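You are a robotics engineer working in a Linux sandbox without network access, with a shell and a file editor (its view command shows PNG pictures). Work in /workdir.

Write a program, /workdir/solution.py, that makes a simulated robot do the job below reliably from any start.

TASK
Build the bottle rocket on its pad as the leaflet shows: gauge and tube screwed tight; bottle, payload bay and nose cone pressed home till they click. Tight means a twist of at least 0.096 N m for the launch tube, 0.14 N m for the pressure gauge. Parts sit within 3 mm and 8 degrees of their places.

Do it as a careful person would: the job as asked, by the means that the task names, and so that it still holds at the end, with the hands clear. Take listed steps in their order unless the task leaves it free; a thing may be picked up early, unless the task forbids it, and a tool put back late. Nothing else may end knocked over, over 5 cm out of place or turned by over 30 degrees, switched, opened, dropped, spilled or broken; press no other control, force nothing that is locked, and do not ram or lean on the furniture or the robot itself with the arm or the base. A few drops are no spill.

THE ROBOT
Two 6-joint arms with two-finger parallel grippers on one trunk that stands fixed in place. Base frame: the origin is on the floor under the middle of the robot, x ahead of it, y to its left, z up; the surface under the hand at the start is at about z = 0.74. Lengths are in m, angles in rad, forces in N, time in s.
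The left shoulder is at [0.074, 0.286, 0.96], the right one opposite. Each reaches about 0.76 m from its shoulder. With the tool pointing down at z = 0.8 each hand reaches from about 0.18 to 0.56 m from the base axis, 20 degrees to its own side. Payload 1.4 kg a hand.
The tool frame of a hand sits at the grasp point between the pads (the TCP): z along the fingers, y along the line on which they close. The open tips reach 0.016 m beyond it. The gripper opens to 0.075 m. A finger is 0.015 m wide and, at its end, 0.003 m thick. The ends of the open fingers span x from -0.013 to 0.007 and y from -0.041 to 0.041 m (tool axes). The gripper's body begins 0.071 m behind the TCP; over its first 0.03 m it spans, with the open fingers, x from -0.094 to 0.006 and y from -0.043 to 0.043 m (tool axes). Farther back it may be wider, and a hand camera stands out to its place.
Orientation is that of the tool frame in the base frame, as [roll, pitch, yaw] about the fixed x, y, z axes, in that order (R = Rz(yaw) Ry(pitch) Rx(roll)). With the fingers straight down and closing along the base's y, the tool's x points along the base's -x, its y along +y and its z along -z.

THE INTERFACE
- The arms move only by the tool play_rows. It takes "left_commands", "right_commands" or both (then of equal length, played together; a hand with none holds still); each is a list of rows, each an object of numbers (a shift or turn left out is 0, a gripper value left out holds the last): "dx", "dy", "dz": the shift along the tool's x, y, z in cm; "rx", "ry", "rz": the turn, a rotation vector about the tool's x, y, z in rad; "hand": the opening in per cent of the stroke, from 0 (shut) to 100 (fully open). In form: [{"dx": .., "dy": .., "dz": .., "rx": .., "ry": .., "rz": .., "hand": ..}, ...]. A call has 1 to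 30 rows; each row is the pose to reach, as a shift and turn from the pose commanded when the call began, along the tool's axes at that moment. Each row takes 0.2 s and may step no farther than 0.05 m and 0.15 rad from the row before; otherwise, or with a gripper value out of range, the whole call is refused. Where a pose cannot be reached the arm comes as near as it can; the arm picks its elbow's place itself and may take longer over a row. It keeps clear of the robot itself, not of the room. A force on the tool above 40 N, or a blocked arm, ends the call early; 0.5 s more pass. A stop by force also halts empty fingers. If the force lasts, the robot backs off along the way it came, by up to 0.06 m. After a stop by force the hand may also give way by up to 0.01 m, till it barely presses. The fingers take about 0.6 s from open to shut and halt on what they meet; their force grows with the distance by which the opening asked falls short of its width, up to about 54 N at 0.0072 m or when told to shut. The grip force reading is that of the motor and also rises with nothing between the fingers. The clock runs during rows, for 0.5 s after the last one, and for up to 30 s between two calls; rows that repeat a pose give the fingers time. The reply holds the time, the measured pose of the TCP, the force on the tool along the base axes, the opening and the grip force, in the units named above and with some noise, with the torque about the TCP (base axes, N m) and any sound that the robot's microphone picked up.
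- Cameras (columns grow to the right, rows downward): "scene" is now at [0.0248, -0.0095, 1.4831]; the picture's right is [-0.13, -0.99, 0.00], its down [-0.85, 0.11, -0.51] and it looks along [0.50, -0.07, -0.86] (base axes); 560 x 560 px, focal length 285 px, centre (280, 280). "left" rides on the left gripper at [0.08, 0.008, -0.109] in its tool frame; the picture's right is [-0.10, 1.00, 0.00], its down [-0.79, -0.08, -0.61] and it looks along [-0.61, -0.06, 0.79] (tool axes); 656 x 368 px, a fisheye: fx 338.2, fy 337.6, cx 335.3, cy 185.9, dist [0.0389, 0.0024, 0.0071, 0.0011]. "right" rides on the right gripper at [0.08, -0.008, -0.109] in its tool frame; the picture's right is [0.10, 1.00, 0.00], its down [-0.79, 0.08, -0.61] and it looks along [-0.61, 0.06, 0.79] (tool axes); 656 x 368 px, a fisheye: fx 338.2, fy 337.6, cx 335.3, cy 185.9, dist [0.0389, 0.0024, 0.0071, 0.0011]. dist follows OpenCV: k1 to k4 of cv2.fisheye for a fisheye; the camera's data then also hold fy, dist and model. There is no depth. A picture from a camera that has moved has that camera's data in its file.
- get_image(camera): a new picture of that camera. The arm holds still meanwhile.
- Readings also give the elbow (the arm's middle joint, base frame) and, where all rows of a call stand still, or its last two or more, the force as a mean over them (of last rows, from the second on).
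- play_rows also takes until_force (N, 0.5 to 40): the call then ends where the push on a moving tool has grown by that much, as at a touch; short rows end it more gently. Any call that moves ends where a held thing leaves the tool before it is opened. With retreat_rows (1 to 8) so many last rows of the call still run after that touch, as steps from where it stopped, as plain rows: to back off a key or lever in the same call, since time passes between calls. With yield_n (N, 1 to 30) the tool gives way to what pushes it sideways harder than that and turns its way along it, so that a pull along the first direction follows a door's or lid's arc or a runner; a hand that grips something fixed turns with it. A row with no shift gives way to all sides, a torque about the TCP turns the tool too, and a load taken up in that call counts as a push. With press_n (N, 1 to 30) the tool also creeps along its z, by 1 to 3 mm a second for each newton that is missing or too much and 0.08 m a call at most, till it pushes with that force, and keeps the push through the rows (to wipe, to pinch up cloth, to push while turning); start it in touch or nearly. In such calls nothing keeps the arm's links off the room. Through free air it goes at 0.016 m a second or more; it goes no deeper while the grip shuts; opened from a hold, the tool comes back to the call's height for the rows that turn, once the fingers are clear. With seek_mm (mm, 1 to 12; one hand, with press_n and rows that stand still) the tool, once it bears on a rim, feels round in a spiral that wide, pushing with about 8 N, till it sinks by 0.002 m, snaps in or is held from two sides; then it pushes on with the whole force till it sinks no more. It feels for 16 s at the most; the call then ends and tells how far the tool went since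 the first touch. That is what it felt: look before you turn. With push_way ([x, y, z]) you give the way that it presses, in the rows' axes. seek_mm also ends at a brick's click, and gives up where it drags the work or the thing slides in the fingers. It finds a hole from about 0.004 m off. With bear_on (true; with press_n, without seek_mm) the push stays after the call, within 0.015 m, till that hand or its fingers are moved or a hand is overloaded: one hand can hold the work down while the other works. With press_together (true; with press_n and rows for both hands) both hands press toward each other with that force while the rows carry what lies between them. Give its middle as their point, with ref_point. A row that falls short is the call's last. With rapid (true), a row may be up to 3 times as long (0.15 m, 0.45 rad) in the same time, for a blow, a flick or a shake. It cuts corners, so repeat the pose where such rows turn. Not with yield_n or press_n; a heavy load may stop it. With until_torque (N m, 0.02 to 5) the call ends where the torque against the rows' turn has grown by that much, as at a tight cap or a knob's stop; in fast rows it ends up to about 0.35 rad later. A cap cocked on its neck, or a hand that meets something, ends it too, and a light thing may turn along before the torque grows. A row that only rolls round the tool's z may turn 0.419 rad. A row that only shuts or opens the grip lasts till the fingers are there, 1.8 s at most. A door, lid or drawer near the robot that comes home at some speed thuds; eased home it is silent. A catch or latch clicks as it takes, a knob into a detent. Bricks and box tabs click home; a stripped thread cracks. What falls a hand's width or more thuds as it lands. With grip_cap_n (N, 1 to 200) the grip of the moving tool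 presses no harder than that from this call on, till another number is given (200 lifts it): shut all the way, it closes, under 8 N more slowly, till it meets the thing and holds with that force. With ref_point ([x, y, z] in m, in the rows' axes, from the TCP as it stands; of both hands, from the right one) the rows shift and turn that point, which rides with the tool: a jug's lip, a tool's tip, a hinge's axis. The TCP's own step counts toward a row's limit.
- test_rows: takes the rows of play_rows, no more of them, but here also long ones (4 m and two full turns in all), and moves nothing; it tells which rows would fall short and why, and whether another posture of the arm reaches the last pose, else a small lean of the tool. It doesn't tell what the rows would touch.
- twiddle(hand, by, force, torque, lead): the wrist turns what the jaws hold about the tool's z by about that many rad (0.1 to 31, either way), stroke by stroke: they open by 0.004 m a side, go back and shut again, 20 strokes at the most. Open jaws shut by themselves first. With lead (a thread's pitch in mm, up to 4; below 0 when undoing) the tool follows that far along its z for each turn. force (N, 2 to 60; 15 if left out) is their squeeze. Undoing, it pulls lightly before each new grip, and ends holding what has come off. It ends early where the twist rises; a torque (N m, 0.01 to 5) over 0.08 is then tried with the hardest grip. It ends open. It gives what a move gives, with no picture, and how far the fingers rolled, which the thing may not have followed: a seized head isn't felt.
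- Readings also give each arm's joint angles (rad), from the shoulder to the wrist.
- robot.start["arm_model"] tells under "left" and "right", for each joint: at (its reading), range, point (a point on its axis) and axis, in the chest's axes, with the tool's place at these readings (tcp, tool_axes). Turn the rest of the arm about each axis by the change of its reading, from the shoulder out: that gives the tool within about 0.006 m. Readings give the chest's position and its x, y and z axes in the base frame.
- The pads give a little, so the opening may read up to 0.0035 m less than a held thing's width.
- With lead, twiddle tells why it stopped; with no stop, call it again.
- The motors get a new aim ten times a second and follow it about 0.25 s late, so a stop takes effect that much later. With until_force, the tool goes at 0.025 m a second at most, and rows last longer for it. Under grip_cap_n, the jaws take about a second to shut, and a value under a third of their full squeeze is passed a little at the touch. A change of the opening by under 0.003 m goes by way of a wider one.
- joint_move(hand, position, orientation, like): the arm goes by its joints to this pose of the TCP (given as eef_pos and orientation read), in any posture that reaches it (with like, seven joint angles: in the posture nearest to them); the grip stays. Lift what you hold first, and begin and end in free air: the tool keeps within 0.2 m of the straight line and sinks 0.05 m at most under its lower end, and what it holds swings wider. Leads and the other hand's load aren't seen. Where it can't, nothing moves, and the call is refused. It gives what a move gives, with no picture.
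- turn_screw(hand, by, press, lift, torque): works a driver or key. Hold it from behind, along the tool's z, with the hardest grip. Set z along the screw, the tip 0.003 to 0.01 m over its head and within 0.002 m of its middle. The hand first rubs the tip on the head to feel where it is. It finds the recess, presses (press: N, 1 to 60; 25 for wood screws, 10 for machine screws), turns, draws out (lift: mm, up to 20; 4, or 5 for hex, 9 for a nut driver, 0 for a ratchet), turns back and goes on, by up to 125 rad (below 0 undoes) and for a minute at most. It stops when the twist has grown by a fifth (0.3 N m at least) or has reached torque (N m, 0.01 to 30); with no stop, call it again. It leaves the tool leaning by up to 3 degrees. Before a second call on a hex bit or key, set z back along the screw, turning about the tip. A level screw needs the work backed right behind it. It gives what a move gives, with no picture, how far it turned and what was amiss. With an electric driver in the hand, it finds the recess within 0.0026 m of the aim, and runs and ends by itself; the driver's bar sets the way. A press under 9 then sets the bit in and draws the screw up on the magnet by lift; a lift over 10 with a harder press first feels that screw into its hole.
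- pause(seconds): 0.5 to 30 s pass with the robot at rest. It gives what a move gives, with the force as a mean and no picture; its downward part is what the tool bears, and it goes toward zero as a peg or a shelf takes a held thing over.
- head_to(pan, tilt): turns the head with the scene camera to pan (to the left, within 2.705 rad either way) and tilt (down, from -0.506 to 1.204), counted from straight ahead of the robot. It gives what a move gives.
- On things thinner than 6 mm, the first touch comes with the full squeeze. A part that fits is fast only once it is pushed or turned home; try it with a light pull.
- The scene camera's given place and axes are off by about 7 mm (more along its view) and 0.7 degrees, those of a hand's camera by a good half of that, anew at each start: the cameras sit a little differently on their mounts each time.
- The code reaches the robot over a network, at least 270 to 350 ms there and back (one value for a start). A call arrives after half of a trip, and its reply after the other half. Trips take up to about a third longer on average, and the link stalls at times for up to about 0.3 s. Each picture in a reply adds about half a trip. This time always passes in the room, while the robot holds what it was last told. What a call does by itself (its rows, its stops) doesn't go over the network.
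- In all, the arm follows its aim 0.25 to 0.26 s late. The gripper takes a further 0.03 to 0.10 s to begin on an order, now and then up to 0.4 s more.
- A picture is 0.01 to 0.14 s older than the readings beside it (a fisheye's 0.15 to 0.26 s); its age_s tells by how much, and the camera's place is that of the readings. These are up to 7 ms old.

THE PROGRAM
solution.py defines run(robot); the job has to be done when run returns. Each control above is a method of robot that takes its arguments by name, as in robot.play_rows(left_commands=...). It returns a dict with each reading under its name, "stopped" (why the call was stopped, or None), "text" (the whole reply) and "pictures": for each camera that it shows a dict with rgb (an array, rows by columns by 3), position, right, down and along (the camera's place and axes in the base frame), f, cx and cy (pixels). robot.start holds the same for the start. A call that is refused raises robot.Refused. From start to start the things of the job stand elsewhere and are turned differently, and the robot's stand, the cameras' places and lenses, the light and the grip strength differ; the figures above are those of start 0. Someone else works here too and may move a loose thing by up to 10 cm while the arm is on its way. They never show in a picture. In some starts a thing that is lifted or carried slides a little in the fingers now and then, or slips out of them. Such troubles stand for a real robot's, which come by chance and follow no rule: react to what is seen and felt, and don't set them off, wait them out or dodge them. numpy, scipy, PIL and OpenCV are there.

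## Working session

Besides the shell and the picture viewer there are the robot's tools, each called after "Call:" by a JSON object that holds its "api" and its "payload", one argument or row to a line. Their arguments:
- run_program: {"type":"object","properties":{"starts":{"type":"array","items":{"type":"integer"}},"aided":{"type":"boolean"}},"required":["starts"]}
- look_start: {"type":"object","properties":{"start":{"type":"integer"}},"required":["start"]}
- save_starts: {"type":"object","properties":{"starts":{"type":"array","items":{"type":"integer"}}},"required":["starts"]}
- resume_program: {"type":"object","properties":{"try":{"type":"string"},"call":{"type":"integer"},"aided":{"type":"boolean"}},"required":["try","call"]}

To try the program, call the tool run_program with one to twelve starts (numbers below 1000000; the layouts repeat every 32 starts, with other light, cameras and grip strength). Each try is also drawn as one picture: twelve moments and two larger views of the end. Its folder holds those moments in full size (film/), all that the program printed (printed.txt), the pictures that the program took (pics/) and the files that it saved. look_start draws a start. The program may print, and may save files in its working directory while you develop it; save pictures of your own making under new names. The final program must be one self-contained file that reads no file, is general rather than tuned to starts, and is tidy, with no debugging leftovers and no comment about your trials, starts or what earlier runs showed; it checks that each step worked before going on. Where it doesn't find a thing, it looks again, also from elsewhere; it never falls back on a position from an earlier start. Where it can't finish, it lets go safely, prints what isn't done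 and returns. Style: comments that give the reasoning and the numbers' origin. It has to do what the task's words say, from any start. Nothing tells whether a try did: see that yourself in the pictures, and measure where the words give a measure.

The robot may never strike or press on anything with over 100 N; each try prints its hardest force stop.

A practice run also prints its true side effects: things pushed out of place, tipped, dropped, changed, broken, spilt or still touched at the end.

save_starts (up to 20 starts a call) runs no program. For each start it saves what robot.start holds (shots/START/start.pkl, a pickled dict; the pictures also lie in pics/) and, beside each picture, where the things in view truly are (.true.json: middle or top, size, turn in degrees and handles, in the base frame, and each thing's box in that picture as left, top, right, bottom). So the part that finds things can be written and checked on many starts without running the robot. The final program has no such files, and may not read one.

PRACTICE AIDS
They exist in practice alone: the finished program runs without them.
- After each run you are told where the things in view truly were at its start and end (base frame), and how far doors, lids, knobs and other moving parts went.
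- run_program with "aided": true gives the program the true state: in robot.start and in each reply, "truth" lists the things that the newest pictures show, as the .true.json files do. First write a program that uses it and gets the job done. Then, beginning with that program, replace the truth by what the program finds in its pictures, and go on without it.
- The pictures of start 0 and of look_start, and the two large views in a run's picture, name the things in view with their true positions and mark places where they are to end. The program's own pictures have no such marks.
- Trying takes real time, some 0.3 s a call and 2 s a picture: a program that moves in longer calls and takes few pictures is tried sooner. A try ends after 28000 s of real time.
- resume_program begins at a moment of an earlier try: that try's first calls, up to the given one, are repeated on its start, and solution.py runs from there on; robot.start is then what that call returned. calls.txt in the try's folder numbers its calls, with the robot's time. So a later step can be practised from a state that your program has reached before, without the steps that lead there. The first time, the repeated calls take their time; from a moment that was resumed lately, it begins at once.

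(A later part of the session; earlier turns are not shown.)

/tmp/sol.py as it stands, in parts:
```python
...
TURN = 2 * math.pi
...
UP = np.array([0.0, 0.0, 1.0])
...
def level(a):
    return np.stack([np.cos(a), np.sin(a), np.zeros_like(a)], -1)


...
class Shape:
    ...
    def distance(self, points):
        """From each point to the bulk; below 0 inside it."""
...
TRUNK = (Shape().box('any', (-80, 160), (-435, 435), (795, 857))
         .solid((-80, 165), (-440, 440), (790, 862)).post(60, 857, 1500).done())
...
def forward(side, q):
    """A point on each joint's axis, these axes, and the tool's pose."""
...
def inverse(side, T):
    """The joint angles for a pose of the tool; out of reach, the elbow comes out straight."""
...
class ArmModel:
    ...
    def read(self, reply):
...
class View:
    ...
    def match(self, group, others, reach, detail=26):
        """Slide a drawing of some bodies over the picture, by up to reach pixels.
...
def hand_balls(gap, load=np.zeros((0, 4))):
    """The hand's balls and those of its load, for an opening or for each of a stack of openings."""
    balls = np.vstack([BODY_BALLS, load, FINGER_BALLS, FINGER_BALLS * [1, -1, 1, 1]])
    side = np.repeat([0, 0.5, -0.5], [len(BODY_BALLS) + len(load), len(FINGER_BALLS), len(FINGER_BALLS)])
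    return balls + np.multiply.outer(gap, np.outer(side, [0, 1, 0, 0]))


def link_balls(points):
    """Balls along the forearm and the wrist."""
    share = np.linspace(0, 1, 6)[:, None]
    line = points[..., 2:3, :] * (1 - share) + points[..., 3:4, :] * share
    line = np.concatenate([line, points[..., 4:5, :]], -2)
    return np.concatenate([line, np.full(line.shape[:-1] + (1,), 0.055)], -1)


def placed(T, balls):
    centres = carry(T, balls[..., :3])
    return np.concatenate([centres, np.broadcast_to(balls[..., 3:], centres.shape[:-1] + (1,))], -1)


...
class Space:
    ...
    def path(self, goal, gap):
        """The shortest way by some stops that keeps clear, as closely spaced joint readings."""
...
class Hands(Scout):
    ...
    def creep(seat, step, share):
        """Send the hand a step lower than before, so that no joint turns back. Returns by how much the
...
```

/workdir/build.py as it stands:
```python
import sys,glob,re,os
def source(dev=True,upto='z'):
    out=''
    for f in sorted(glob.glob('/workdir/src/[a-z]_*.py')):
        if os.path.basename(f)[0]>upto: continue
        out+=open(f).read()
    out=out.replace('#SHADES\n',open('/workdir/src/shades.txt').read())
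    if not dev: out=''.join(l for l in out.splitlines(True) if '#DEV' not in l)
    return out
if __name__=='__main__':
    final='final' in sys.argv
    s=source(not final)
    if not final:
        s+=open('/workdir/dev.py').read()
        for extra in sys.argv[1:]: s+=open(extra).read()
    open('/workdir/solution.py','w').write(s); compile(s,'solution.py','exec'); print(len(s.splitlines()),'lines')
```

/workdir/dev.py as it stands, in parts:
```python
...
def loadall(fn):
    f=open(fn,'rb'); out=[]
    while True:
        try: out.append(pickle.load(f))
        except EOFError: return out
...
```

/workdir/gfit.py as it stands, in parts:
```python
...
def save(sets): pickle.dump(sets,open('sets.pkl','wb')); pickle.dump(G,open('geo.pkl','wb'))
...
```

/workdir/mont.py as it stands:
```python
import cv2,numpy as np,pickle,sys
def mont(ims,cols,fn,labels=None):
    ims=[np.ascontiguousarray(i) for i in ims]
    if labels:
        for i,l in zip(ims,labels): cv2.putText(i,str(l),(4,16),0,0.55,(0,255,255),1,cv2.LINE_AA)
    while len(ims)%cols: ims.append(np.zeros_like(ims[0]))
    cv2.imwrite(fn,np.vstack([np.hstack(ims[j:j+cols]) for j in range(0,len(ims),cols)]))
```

View /workdir/v/a.png

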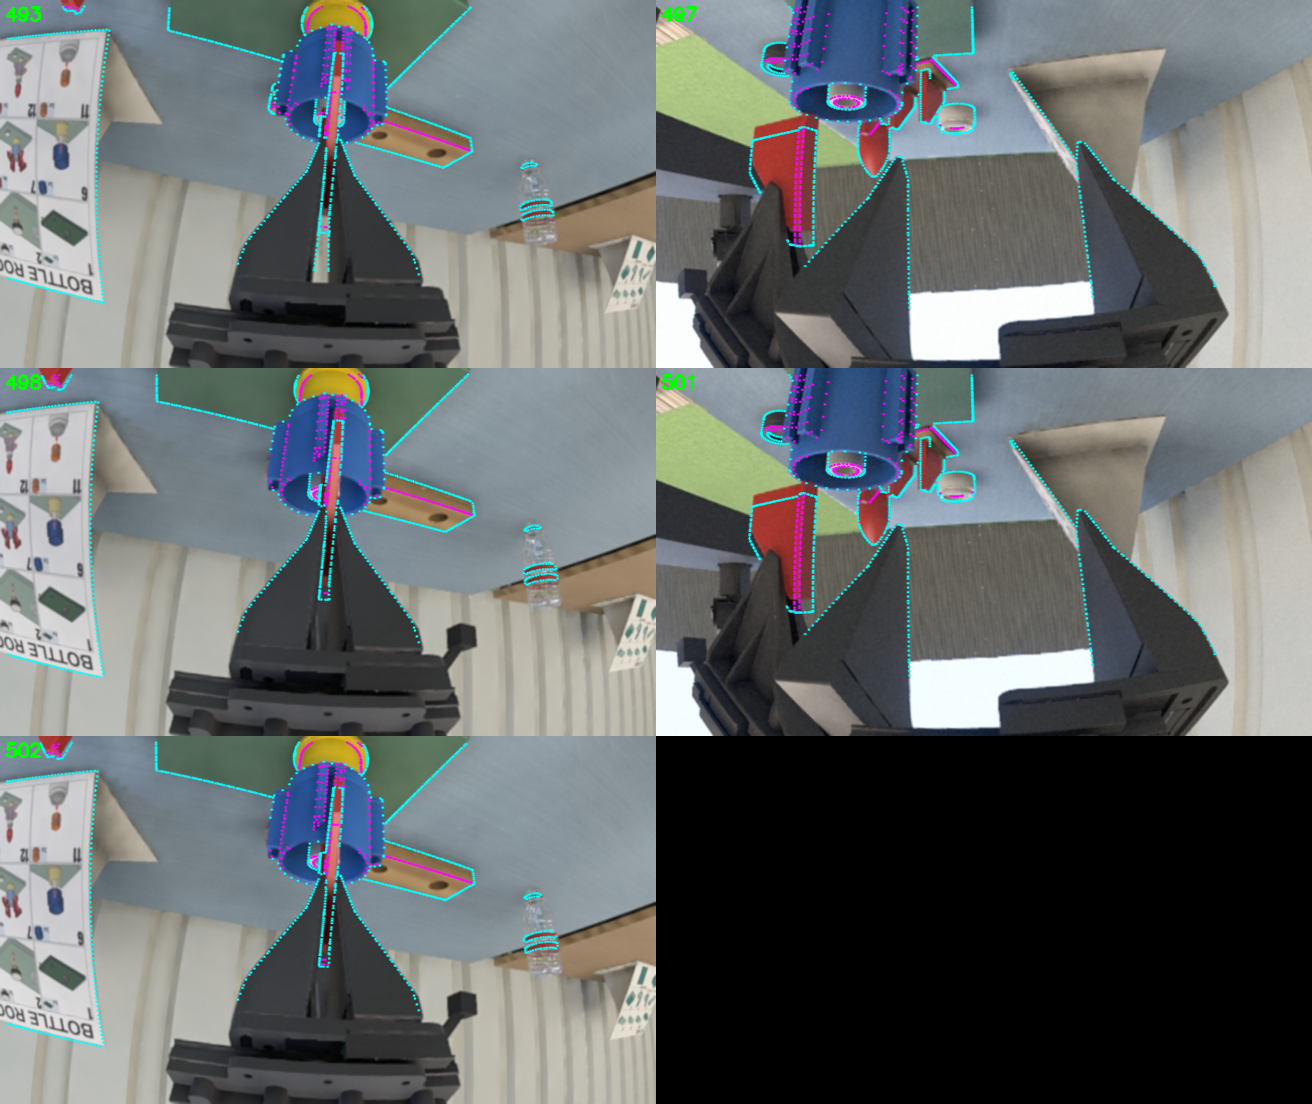

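```bash
cd /workdir && awk -F'[][]' '$2>=672 && $2<=700 || $2>=862 && $2<=925' runs/032_start39/log.txt | grep -v "  to " | cut -c1-170; awk -F'[][]' '$2>=55 && $2<=190' runs/032_start42/log.txt | grep -v "  to " | cut -c1-250
```

```text
[677] aligned fin in 7 aside [0.4 1.4 0. ] miss 1.3 h 48.6
[681] TROUBLE the fin does not go in
[684] look l | fin 0.68 e[6.2 3.  2.8] t2/3
[685] look r | fin 0.93 e[6.2 2.5 2.8] t3/3
[685] === fin
[685] leg 2.5 right tilt 30 goal
[688] look r | can 0.85 e[16.1  6.7 -3.1] t1/16 | fin 0.93 e[7.9 1.9 2.6] t1/1
[690] helper worth 2.8 far 0.2
[692] look l | can 0.88 e[16.   6.7 -3.1] t1/16 | fin 0.72 e[8.4 2.2 2.1] t1/1
[693] look r | can 0.86 e[15.9  6.7 -3.1] t1/16 | fin 0.94 e[8.  2.3 1.9] t1/1
[696] look l | can 0.81 e[16.   6.7 -3.1] t1/16 | fin 0.75 e[7.6 3.1 1.8] t1/1
[697] look r | can 0.86 e[16.   6.7 -3.1] t1/16 | fin 0.94 e[7.9 3.2 1.9] t1/1
[698] aligned fin in 2 aside [0. 0. 0.] miss 0.7 h 47.9
[862] aligned fin in 3 aside [0.4 1.4 0. ] miss 0.6 h 47.6
[868] TROUBLE the fin does not go in
[871] look l | fin 0.70 e[6.7 2.8 2. ] t1/2
[872] look r | fin 0.93 e[6.5 2.5 1.9] t1/2
[872] === aside fin
[872] leg 3.3 right tilt 29 goal
[875] look r | fin 0.89 e[6.6 2.7 2.6] t0/1
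[882]   press h 2.7 off [ 0.7  2.5 -0.3  0.5 -0.4  0.2] F [3.4 3.8 2.9] 
[886] look r | fin 0.92 e[6.2 3.  0. ] t0/0
[886] === fin
[886] leg 3.0 right tilt 40 goal
[888] look r | fin 0.95 e[6.1 3.  0. ] t0/0
[895] look r | fin 0.81 e[5.7 4.6 0. ] t0/0
[898] gap 3.6
[900] look r | fin 0.88 e[ 5.7  4.5 -0.5] t1/1
[900] leg 3.3 right tilt 40 goal
[902] look r | can 0.87 e[12.2  3.9 -2.3] t0/16 | fin 0.94 e[10.2  2.  -0.3] t1/1
[904] helper worth 2.7 far 0.25
[906] look l | can 0.89 e[12.2  3.8 -2.3] t0/16 | fin 0.63 e[7.5 3.7 1.3] t0/0
[907] look r | can 0.88 e[12.2  3.7 -2.3] t0/16 | fin 0.95 e[7.5 2.4 1. ] t0/0
[910] look l | can 0.85 e[12.1  3.7 -2.3] t0/16 | fin 0.67 e[7.2 2.  0.7] t1/1
[911] look r | can 0.90 e[12.2  3.7 -2.2] t0/16 | fin 0.95 e[8.3 1.8 0.8] t1/1
[912] aligned fin in 2 aside [0. 0. 0.] miss 0.8 h 47.9
[920] look l | can 0.89 e[11.8  3.3 -2.2] t0/16 | fin 0.71 e[7.  1.4 0.8] t1/1
[921] look r | can 0.90 e[11.9  3.2 -2.1] t0/16 | fin 0.94 e[7.  1.4 0.9] t1/1
[924] look l | can 0.86 e[11.9  3.1 -2.1] t0/16 | fin 0.71 e[7.1 1.5 0.8] t1/1
[925] look r | can 0.90 e[11.9  3.1 -2.1] t0/16 | fin 0.94 e[7.1 1.3 0.7] t1/1
[55] aligned gauge in 2 aside [0. 0. 0.] miss 0.4 h 16.0
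[59]   press h 5.5 off [-0.4 -0.4  0.   0.2 -0.  -0.1] F [1.1 0.6 4.2] 
[59] === screw gauge
[61] stroke -1.40 of -1.40 M [-13. -12.   5.] F [-1.1  2.3  0.4] lag 6
[65] look l | gauge 0.33 e[2.9 1.3 1. ] t0/0
[65] mark
[67] look l | gauge 0.78 e[2.8 1.1 0.6] t0/0
[73] look l | gauge 0.75 e[2.9 0.8 0.6] t0/0
[76] gap 38.6
[78]   >> left hand out of reach, approached as far as the arm can: row 1 (row 1: the arm would meet the robot's body; short by 0.001 m and 0.087 rad)
[78] stroke -2.82 of -3.14 M [ 5. 11.  8.] F [ 0.4 -1.   3.8] lag 0
[79]   >> left hand out of reach, approached as far as the arm can: row 1 (row 1: the arm would meet the robot's body; short by 0.004 m and 0.052 rad)
[79] TROUBLE the left arm was stopped: out of reach
[83] look l | gauge 0.52 e[2.9 1.1 0.3] t0/0
[83] === gauge
[83] === screw gauge
[87] look r | gauge 0.45 e[ 2.9  0.8 -0. ] t0/0
[94] look r | gauge 0.29 e[ 2.9  0.7 -0.2] t0/0
[97] gap 39.0
[98]   >> right hand out of reach, approached as far as the arm can: row 1 (row 1: the arm would meet the robot's body; short by 0.003 m and 0.07 rad)
[98] stroke -0.01 of -3.14 M [-4.  1.  7.] F [1.3 1.9 0.8] lag 0
[99]   >> right hand out of reach, approached as far as the arm can: row 1 (row 1: the arm would meet the robot's body; short by 0.009 m and 0.052 rad)
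[99] TROUBLE the right arm was stopped: out of reach
[100]   >> right hand out of reach, approached as far as the arm can: row 1 (row 1: the arm would meet the robot's body; short by 0.006 m and 0.0 rad)
[100] === aside gauge
[100] leg 2.6 right tilt 10 goal
[102]   tipped? gauge 294 34 [27. 23. 43.  8. -0. -2. -9.]
[102] look r | gauge 0.44 e[ 2.4 -2.5  0.3] t3/0
[110] look r | gauge 0.13 e[ 34.6 -14.7 -27. ] t0/0
[110] === gauge
[110] leg 3.3 right tilt 0 goal
[112] look r | gauge 0.16 e[  5.8  12.3 -27. ] t0/0
[112] TROUBLE the gauge is not where it was
[112] === gauge
[112] === seek gauge
[127]   find gauge [(0.71, [0.41, -0.32]), (0.14, [0.17, 0.28]), (-0.09, [0.17, -0.22]), (0.06, [0.19, -0.03]), (0.18, [0.74, -0.67]), (-0.04, [0.75, -0.64])] None
[127] leg 3.1 right tilt 0 goal
[130] look r | gauge 0.71 e[ 3.6  0.  -5. ] t0/0
[136] look r | gauge 0.66 e[ 4.2  0.4 -5. ] t0/0
[138] gap 38.6
[140]   tipped? gauge 278 30 [32. 54. 15. 23. 14. 11.  0.]
[140] look r | gauge 0.65 e[ 1.6 -0.5 -0.2] t3/4
[140] leg 3.7 right tilt 4 goal
[142] look r | gauge 0.68 e[ 2.1 -1.7  0.9] t1/4 | stud nan
[144] helper worth 1.6 far 0.36
[146] look l | gauge 0.40 e[ 1.8 -1.3  0.5] t0/3 | stud nan
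[147] look r | gauge 0.71 e[ 1.9 -1.5  0.5] t0/3 | stud nan
[150] look l | gauge 0.47 e[ 2.3 -3.2  0.8] t0/3 | stud -0.10
[151] look r | gauge 0.69 e[ 2.3 -3.3  0.7] t1/3 | stud nan
[157] aligned gauge in 7 aside [0. 0. 0.] miss 0.9 h 13.9
[162] look l | gauge 0.44 e[ 1.6 -2.7  2.5] t2/5 | stud -0.41
[163] look r | gauge 0.68 e[ 1.3 -3.4  1.9] t3/5 | stud nan
[163] TROUBLE the stud is not where it was
[166] look l | gauge 0.44 e[ 1.1 -3.6  2.8] t3/5
[167] look r | gauge 0.67 e[ 1.1 -3.7  2.7] t3/5
[167] === gauge
[167] leg 5.6 right tilt 7 goal
[170] look r | gauge 0.69 e[ 1.5 -2.   2.2] t2/4 | stud nan
[172] helper worth 1.5 far 0.25
[174] look l | gauge nan e[ 1.3 -1.6  0.2] t2/3 | stud 0.16
[175] look r | gauge 0.70 e[ 1.5 -1.7  0.3] t2/3 | stud nan
[178] look l | gauge nan e[ 1.8 -2.2  0.3] t1/2 | stud 0.21
[179] look r | gauge 0.71 e[ 2.  -2.3  0.4] t1/2 | stud nan
[185] aligned gauge in 7 aside [0. 0. 0.] miss 2.7 h 12.8
[190]   press h 4.1 off [ 3.6  0.3  0.1 -0.1 -1.6  0.3] F [ 2.3 -0.7 -0.9] 
[190] === screw gauge
```

View /workdir/runs/032_start42/film.png

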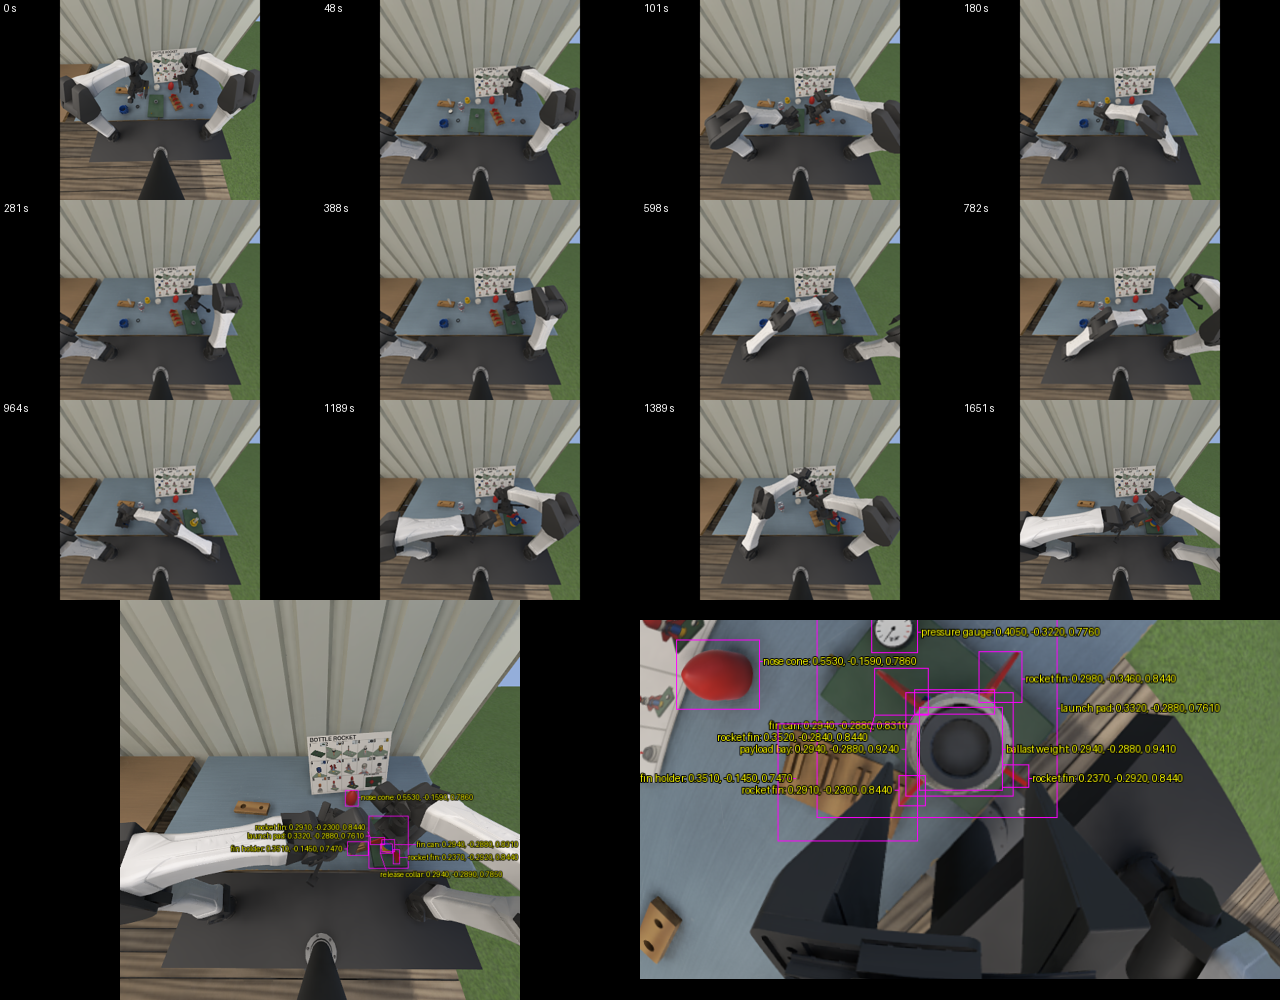

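```bash
cd /workdir && export OMP_NUM_THREADS=1 OPENBLAS_NUM_THREADS=1 && cat > body.py <<'E'
exec(open('/workdir/off.py').read())
def room(m):
    side=1 if m['arm']=='left' else -1; pts,_,T=forward(side,m['q']); b=np.vstack([placed(T,hand_balls(.05)),link_balls(pts)]); d=TRUNK.distance(b[:,:3])-b[:,3]; i=d.argmin()
    return d[i],i,b[i]
rows=[]
for d in sorted(glob.glob('runs/0[23]*')):
    if not os.path.exists(d+'/moves.pkl'): continue
    for m in loadall(d+'/moves.pkl'):
        if 'q' not in m: continue
        r=room(m)
        if m.get('stopped') and 'reach' in str(m['stopped']): print(d[5:],m['n'],m['arm'],'room %.0f'%(r[0]*1e3),r[1],r[2],'tool',m['read'][:3,3],'x',m['read'][:3,0],'q',m['q'])
        elif r[0]<.03: rows.append((round(r[0]*1e3),d[5:],m['n'],r[1],r[2].round(3).tolist()))
for r in sorted(rows)[:25]: print(r)
E
python3 body.py; grep -h "out of reach" runs/0[23]*/log.txt | cut -c1-200 | head -20
```

```text
023_start1 18 right room 186 24 [ 0.31 -0.29  0.97  0.  ] tool [ 0.33 -0.32  0.98] x [-0.98 -0.13  0.18] q [-0.06  0.32  1.49  1.53  1.52 -0.18]
028_start4 48 right room 215 112 [ 0.3  -0.25  1.09  0.06] tool [ 0.54 -0.1   0.85] x [ 0.1  -0.68 -0.73] q [ 0.21  1.04  0.86  1.16  0.76 -1.46]
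028_start4 49 right room 215 112 [ 0.3  -0.25  1.09  0.06] tool [ 0.54 -0.1   0.85] x [ 0.1  -0.68 -0.73] q [ 0.21  1.04  0.86  1.16  0.76 -1.46]
028_start4 50 right room 215 112 [ 0.3  -0.25  1.09  0.06] tool [ 0.54 -0.1   0.85] x [ 0.1  -0.68 -0.73] q [ 0.21  1.04  0.86  1.16  0.76 -1.46]
028_start4 53 left room 105 18 [ 0.28 -0.01  0.91  0.02] tool [ 0.37 -0.03  0.81] x [-0.96  0.26 -0.08] q [-0.79  0.9   1.19  0.98  1.53 -0.52]
028_start4 54 left room 105 18 [ 0.28 -0.01  0.91  0.02] tool [ 0.37 -0.03  0.81] x [-0.96  0.26 -0.08] q [-0.79  0.9   1.19  0.98  1.53 -0.52]
030_start2 151 right room 118 3 [0.3  0.06 0.89 0.02] tool [0.37 0.04 0.79] x [ 0.67 -0.73 -0.16] q [ 0.86  0.89  1.29  0.93  1.41 -1.45]
032_start42 78 left room 12 0 [0.18 0.05 0.89 0.02] tool [0.25 0.08 0.79] x [ 0.64  0.75 -0.18] q [-0.91  0.35  2.2   0.58  1.75  1.37]
032_start42 79 left room 12 0 [0.18 0.05 0.89 0.02] tool [0.25 0.08 0.79] x [ 0.64  0.75 -0.18] q [-0.91  0.35  2.2   0.58  1.75  1.37]
032_start42 98 right room 11 3 [0.18 0.06 0.89 0.02] tool [0.25 0.08 0.79] x [ 0.95 -0.26 -0.17] q [ 1.14  0.74  1.54  0.9   1.4  -1.74]
032_start42 99 right room 11 3 [0.18 0.06 0.89 0.02] tool [0.25 0.07 0.79] x [ 0.95 -0.26 -0.17] q [ 1.14  0.74  1.54  0.9   1.4  -1.74]
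032_start42 100 right room 11 3 [0.18 0.06 0.89 0.02] tool [0.25 0.07 0.79] x [ 0.95 -0.26 -0.17] q [ 1.14  0.74  1.54  0.9   1.4  -1.74]
(1, '029_start2', 381, np.int64(75), [0.168, -0.274, 0.791, 0.002])
(1, '029_start2', 426, np.int64(75), [0.168, -0.271, 0.792, 0.002])
(1, '030_start12', 1232, np.int64(19), [0.185, -0.036, 0.841, 0.019])
(1, '030_start4', 798, np.int64(12), [0.188, -0.211, 0.85, 0.022])
(1, '030_start4', 799, np.int64(12), [0.188, -0.211, 0.85, 0.022])
(2, '030_start4', 797, np.int64(12), [0.189, -0.212, 0.851, 0.022])
(2, '031_start4', 193, np.int64(12), [0.189, -0.206, 0.847, 0.022])
(2, '031_start4', 194, np.int64(12), [0.189, -0.206, 0.847, 0.022])
(2, '031_start4', 198, np.int64(12), [0.189, -0.206, 0.849, 0.022])
(3, '030_start12', 1231, np.int64(19), [0.187, -0.037, 0.846, 0.019])
(3, '031_start4', 190, np.int64(12), [0.19, -0.2, 0.865, 0.022])
(3, '031_start4', 195, np.int64(12), [0.19, -0.209, 0.848, 0.022])
(3, '031_start4', 197, np.int64(12), [0.19, -0.208, 0.848, 0.022])
(3, '031_start4', 199, np.int64(12), [0.19, -0.207, 0.85, 0.022])
(3, '031_start4', 200, np.int64(12), [0.19, -0.208, 0.851, 0.022])
(4, '029_start8', 403, np.int64(75), [0.171, -0.294, 0.787, 0.002])
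(4, '029_start8', 540, np.int64(19), [0.168, -0.405, 0.885, 0.019])
(4, '029_start8', 541, np.int64(19), [0.167, -0.406, 0.885, 0.019])
(4, '029_start8', 542, np.int64(19), [0.167, -0.405, 0.885, 0.019])
(4, '029_start8', 544, np.int64(19), [0.167, -0.405, 0.885, 0.019])
(4, '029_start8', 545, np.int64(18), [0.156, -0.411, 0.885, 0.019])
(4, '030_start12', 1229, np.int64(19), [0.188, -0.037, 0.847, 0.019])
(4, '030_start4', 795, np.int64(12), [0.191, -0.208, 0.853, 0.022])
(4, '031_start4', 191, np.int64(12), [0.191, -0.209, 0.853, 0.022])
(5, '029_start3', 367, np.int64(27), [0.171, -0.244, 0.786, 0.002])
[151]   >> right hand out of reach, approached as far as the arm can: row 1 (row 1: the arm can't take that pose from this posture; short by 0.0 m and 0.052 rad)
[78]   >> left hand out of reach, approached as far as the arm can: row 1 (row 1: the arm would meet the robot's body; short by 0.001 m and 0.087 rad)
[79]   >> left hand out of reach, approached as far as the arm can: row 1 (row 1: the arm would meet the robot's body; short by 0.004 m and 0.052 rad)
[79] TROUBLE the left arm was stopped: out of reach
[98]   >> right hand out of reach, approached as far as the arm can: row 1 (row 1: the arm would meet the robot's body; short by 0.003 m and 0.07 rad)
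[99]   >> right hand out of reach, approached as far as the arm can: row 1 (row 1: the arm would meet the robot's body; short by 0.009 m and 0.052 rad)
[99] TROUBLE the right arm was stopped: out of reach
[100]   >> right hand out of reach, approached as far as the arm can: row 1 (row 1: the arm would meet the robot's body; short by 0.006 m and 0.0 rad)
```

```bash
cd /workdir && export OMP_NUM_THREADS=1 OPENBLAS_NUM_THREADS=1 && cat > hy.py <<'E'
# joint lag against the commanded step, for creeping steps in free air
exec(open('/workdir/off.py').read())
import re
R=[]
for d in sorted(glob.glob('runs/03[02]*')):
    M=loadall(d+'/moves.pkl'); creep={}
    for l in open(d+'/log.txt'):
        m=re.match(r'\[(\d+)\]   to (\S+) h (\S+)',l)
        if m: creep[int(m[1])]=(float(m[2]),float(m[3]))
        m=re.match(r'\[(\d+)\] aligned',l)
        if m: creep[-int(m[1])]=1
    last={}
    for m in M:
        side=1 if m['arm']=='left' else -1; m['qc']=inverse(side,m['cmd']); p=last.get(m['arm']); last[m['arm']]=m
        if p and m['n'] in creep and p['n'] in creep and abs(creep[m['n']][0]-creep[m['n']][1])<3 and abs(creep[p['n']][0]-creep[p['n']][1])<3:
            rad=level(m['q'][0]); tan=level(m['q'][0]+TURN/4); B=np.array([rad,tan,UP])
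            R.append(np.r_[m['qc']-p['qc'],m['q']-p['q'],m['q']-m['qc'],p['q']-p['qc'],B@(m['cmd']-p['cmd'])[:3,3],B@(m['read']-p['read'])[:3,3],-p['n'] in creep]*1e3)
R=np.array(R); np.save('/tmp/hy.npy',R); print(len(R))
dc,dq,lag,lag0,dC,dX,first=R[:,:6],R[:,6:12],R[:,12:18],R[:,18:24],R[:,24:27],R[:,27:30],R[:,30]>0
for j in range(6):
    print('joint',j)
    for lo,hi in zip([-30,-8,-4,-2,-1,0,1,2,4,8],[-8,-4,-2,-1,0,1,2,4,8,30]):
        s=(dc[:,j]>lo)&(dc[:,j]<=hi)
        if s.sum()>8: print(f'  dc {lo:3d}..{hi:3d} n {s.sum():4d} dc {dc[s,j].mean():5.1f} dq {dq[s,j].mean():5.1f} sd {(dq-dc)[s,j].std():4.1f} lag {lag[s,j].mean():5.1f} sd {lag[s,j].std():4.1f} stuck {(abs(dq[s,j])<.4).mean():.2f}')
for name,s in (('small',dC[:,2]>-1.2),('big',(dC[:,2]<-2)&~first),('first',(dC[:,2]<-1.2)&first)):
    e=(dX-dC)[s]; print(name,s.sum(),'mean',e.mean(0),'sd',e.std(0),'gain',[round(np.polyfit(dC[s,k],dX[s,k],1)[0],2) for k in range(3)])
E
python3 hy.py
```

```text
1704
joint 0
  dc  -4.. -2 n   48 dc  -2.6 dq  -2.6 sd  1.9 lag   2.4 sd  3.9 stuck 0.15
  dc  -2.. -1 n  153 dc  -1.3 dq  -1.7 sd  1.5 lag  -0.2 sd  3.9 stuck 0.13
  dc  -1..  0 n  585 dc  -0.4 dq  -0.4 sd  1.4 lag  -0.9 sd  3.7 stuck 0.30
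  dc   0..  1 n  713 dc   0.3 dq   0.4 sd  1.5 lag  -0.3 sd  3.9 stuck 0.29
  dc   1..  2 n  144 dc   1.4 dq   1.7 sd  1.8 lag  -2.4 sd  3.5 stuck 0.13
  dc   2..  4 n   52 dc   2.5 dq   2.8 sd  2.3 lag  -2.6 sd  2.9 stuck 0.12
joint 1
  dc  -8.. -4 n   37 dc  -5.5 dq  -3.6 sd  4.2 lag   2.4 sd  4.0 stuck 0.11
  dc  -4.. -2 n  101 dc  -2.7 dq  -1.5 sd  2.5 lag  -0.5 sd  4.7 stuck 0.24
  dc  -2.. -1 n  109 dc  -1.4 dq  -0.4 sd  1.7 lag  -2.0 sd  4.3 stuck 0.36
  dc  -1..  0 n  179 dc  -0.4 dq  -0.1 sd  1.8 lag  -3.0 sd  5.0 stuck 0.32
  dc   0..  1 n  263 dc   0.5 dq   0.4 sd  1.9 lag  -3.3 sd  5.1 stuck 0.27
  dc   1..  2 n  236 dc   1.5 dq   1.0 sd  2.2 lag  -5.0 sd  4.9 stuck 0.25
  dc   2..  4 n  280 dc   2.9 dq   2.0 sd  2.6 lag  -5.9 sd  5.1 stuck 0.16
  dc   4..  8 n  289 dc   5.9 dq   4.6 sd  3.2 lag  -6.8 sd  4.5 stuck 0.05
  dc   8.. 30 n  208 dc  12.2 dq  12.0 sd  2.5 lag  -6.2 sd  4.3 stuck 0.00
joint 2
  dc -30.. -8 n   19 dc -11.6 dq  -7.0 sd  5.7 lag  14.8 sd 15.9 stuck 0.05
  dc  -8.. -4 n   57 dc  -5.4 dq  -4.6 sd  5.2 lag   8.9 sd  9.0 stuck 0.09
  dc  -4.. -2 n   68 dc  -2.8 dq  -1.8 sd  4.3 lag   6.7 sd  7.6 stuck 0.13
  dc  -2.. -1 n   72 dc  -1.5 dq  -1.3 sd  2.7 lag   5.5 sd  7.7 stuck 0.17
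  dc  -1..  0 n   67 dc  -0.4 dq  -0.2 sd  2.3 lag   4.4 sd  6.8 stuck 0.28
  dc   0..  1 n  105 dc   0.5 dq   0.1 sd  2.7 lag   3.3 sd  7.1 stuck 0.26
  dc   1..  2 n   82 dc   1.5 dq   1.0 sd  3.0 lag   3.8 sd  8.9 stuck 0.23
  dc   2..  4 n  257 dc   3.0 dq   2.4 sd  3.1 lag   0.8 sd  7.7 stuck 0.12
  dc   4..  8 n  419 dc   5.6 dq   4.5 sd  4.0 lag  -1.3 sd  8.0 stuck 0.10
  dc   8.. 30 n  553 dc  15.1 dq  13.8 sd  4.9 lag   0.8 sd  9.5 stuck 0.02
joint 3
  dc -30.. -8 n  617 dc -16.5 dq -15.5 sd  4.7 lag   3.9 sd  9.3 stuck 0.01
  dc  -8.. -4 n  384 dc  -5.6 dq  -5.4 sd  4.2 lag   3.6 sd  6.1 stuck 0.04
  dc  -4.. -2 n  263 dc  -3.0 dq  -2.7 sd  3.5 lag   2.4 sd  6.8 stuck 0.16
  dc  -2.. -1 n  126 dc  -1.5 dq  -1.6 sd  3.7 lag   0.9 sd  8.4 stuck 0.13
  dc  -1..  0 n   93 dc  -0.5 dq  -0.3 sd  2.5 lag  -0.5 sd  6.2 stuck 0.29
  dc   0..  1 n   57 dc   0.4 dq   0.0 sd  2.6 lag  -1.2 sd  8.2 stuck 0.28
  dc   1..  2 n   35 dc   1.4 dq   1.1 sd  4.0 lag  -3.5 sd  7.9 stuck 0.11
  dc   2..  4 n   20 dc   2.9 dq   2.1 sd  5.7 lag  -9.1 sd  8.3 stuck 0.25
  dc   4..  8 n   10 dc   5.8 dq   3.6 sd  5.7 lag -10.9 sd 14.1 stuck 0.00
joint 4
  dc  -4.. -2 n   41 dc  -2.7 dq  -2.3 sd  3.6 lag  -0.3 sd  4.9 stuck 0.20
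  dc  -2.. -1 n  157 dc  -1.4 dq  -1.5 sd  2.5 lag   0.5 sd  5.2 stuck 0.27
  dc  -1..  0 n  629 dc  -0.3 dq  -0.3 sd  1.4 lag  -1.2 sd  5.3 stuck 0.38
  dc   0..  1 n  665 dc   0.3 dq   0.4 sd  1.4 lag  -2.5 sd  4.9 stuck 0.40
  dc   1..  2 n  141 dc   1.4 dq   1.3 sd  2.5 lag  -4.9 sd  5.1 stuck 0.22
  dc   2..  4 n   50 dc   2.7 dq   2.3 sd  3.4 lag  -4.2 sd  5.8 stuck 0.28
joint 5
  dc  -8.. -4 n   10 dc  -4.7 dq  -3.8 sd  2.7 lag  -4.5 sd  8.3 stuck 0.00
  dc  -4.. -2 n   63 dc  -2.6 dq  -2.5 sd  2.9 lag  -2.1 sd  6.0 stuck 0.17
  dc  -2.. -1 n  154 dc  -1.4 dq  -1.0 sd  1.9 lag  -3.6 sd  5.9 stuck 0.28
  dc  -1..  0 n  612 dc  -0.4 dq  -0.2 sd  1.5 lag  -3.2 sd  6.4 stuck 0.30
  dc   0..  1 n  643 dc   0.4 dq   0.2 sd  1.6 lag  -4.3 sd  6.4 stuck 0.30
  dc   1..  2 n  155 dc   1.4 dq   1.4 sd  2.2 lag  -7.1 sd  5.7 stuck 0.25
  dc   2..  4 n   59 dc   2.5 dq   2.3 sd  2.6 lag -10.0 sd  7.9 stuck 0.07
small 709 mean [ 0.03  0.01 -0.1 ] sd [0.68 0.58 0.78] gain [np.float64(0.78), np.float64(1.03), np.float64(1.08)]
big 510 mean [ 0.12 -0.02  0.5 ] sd [0.57 0.57 1.09] gain [np.float64(0.52), np.float64(1.39), np.float64(1.09)]
first 202 mean [0.5  0.04 1.  ] sd [0.82 0.57 1.23] gain [np.float64(1.23), np.float64(1.56), np.float64(0.77)]
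```

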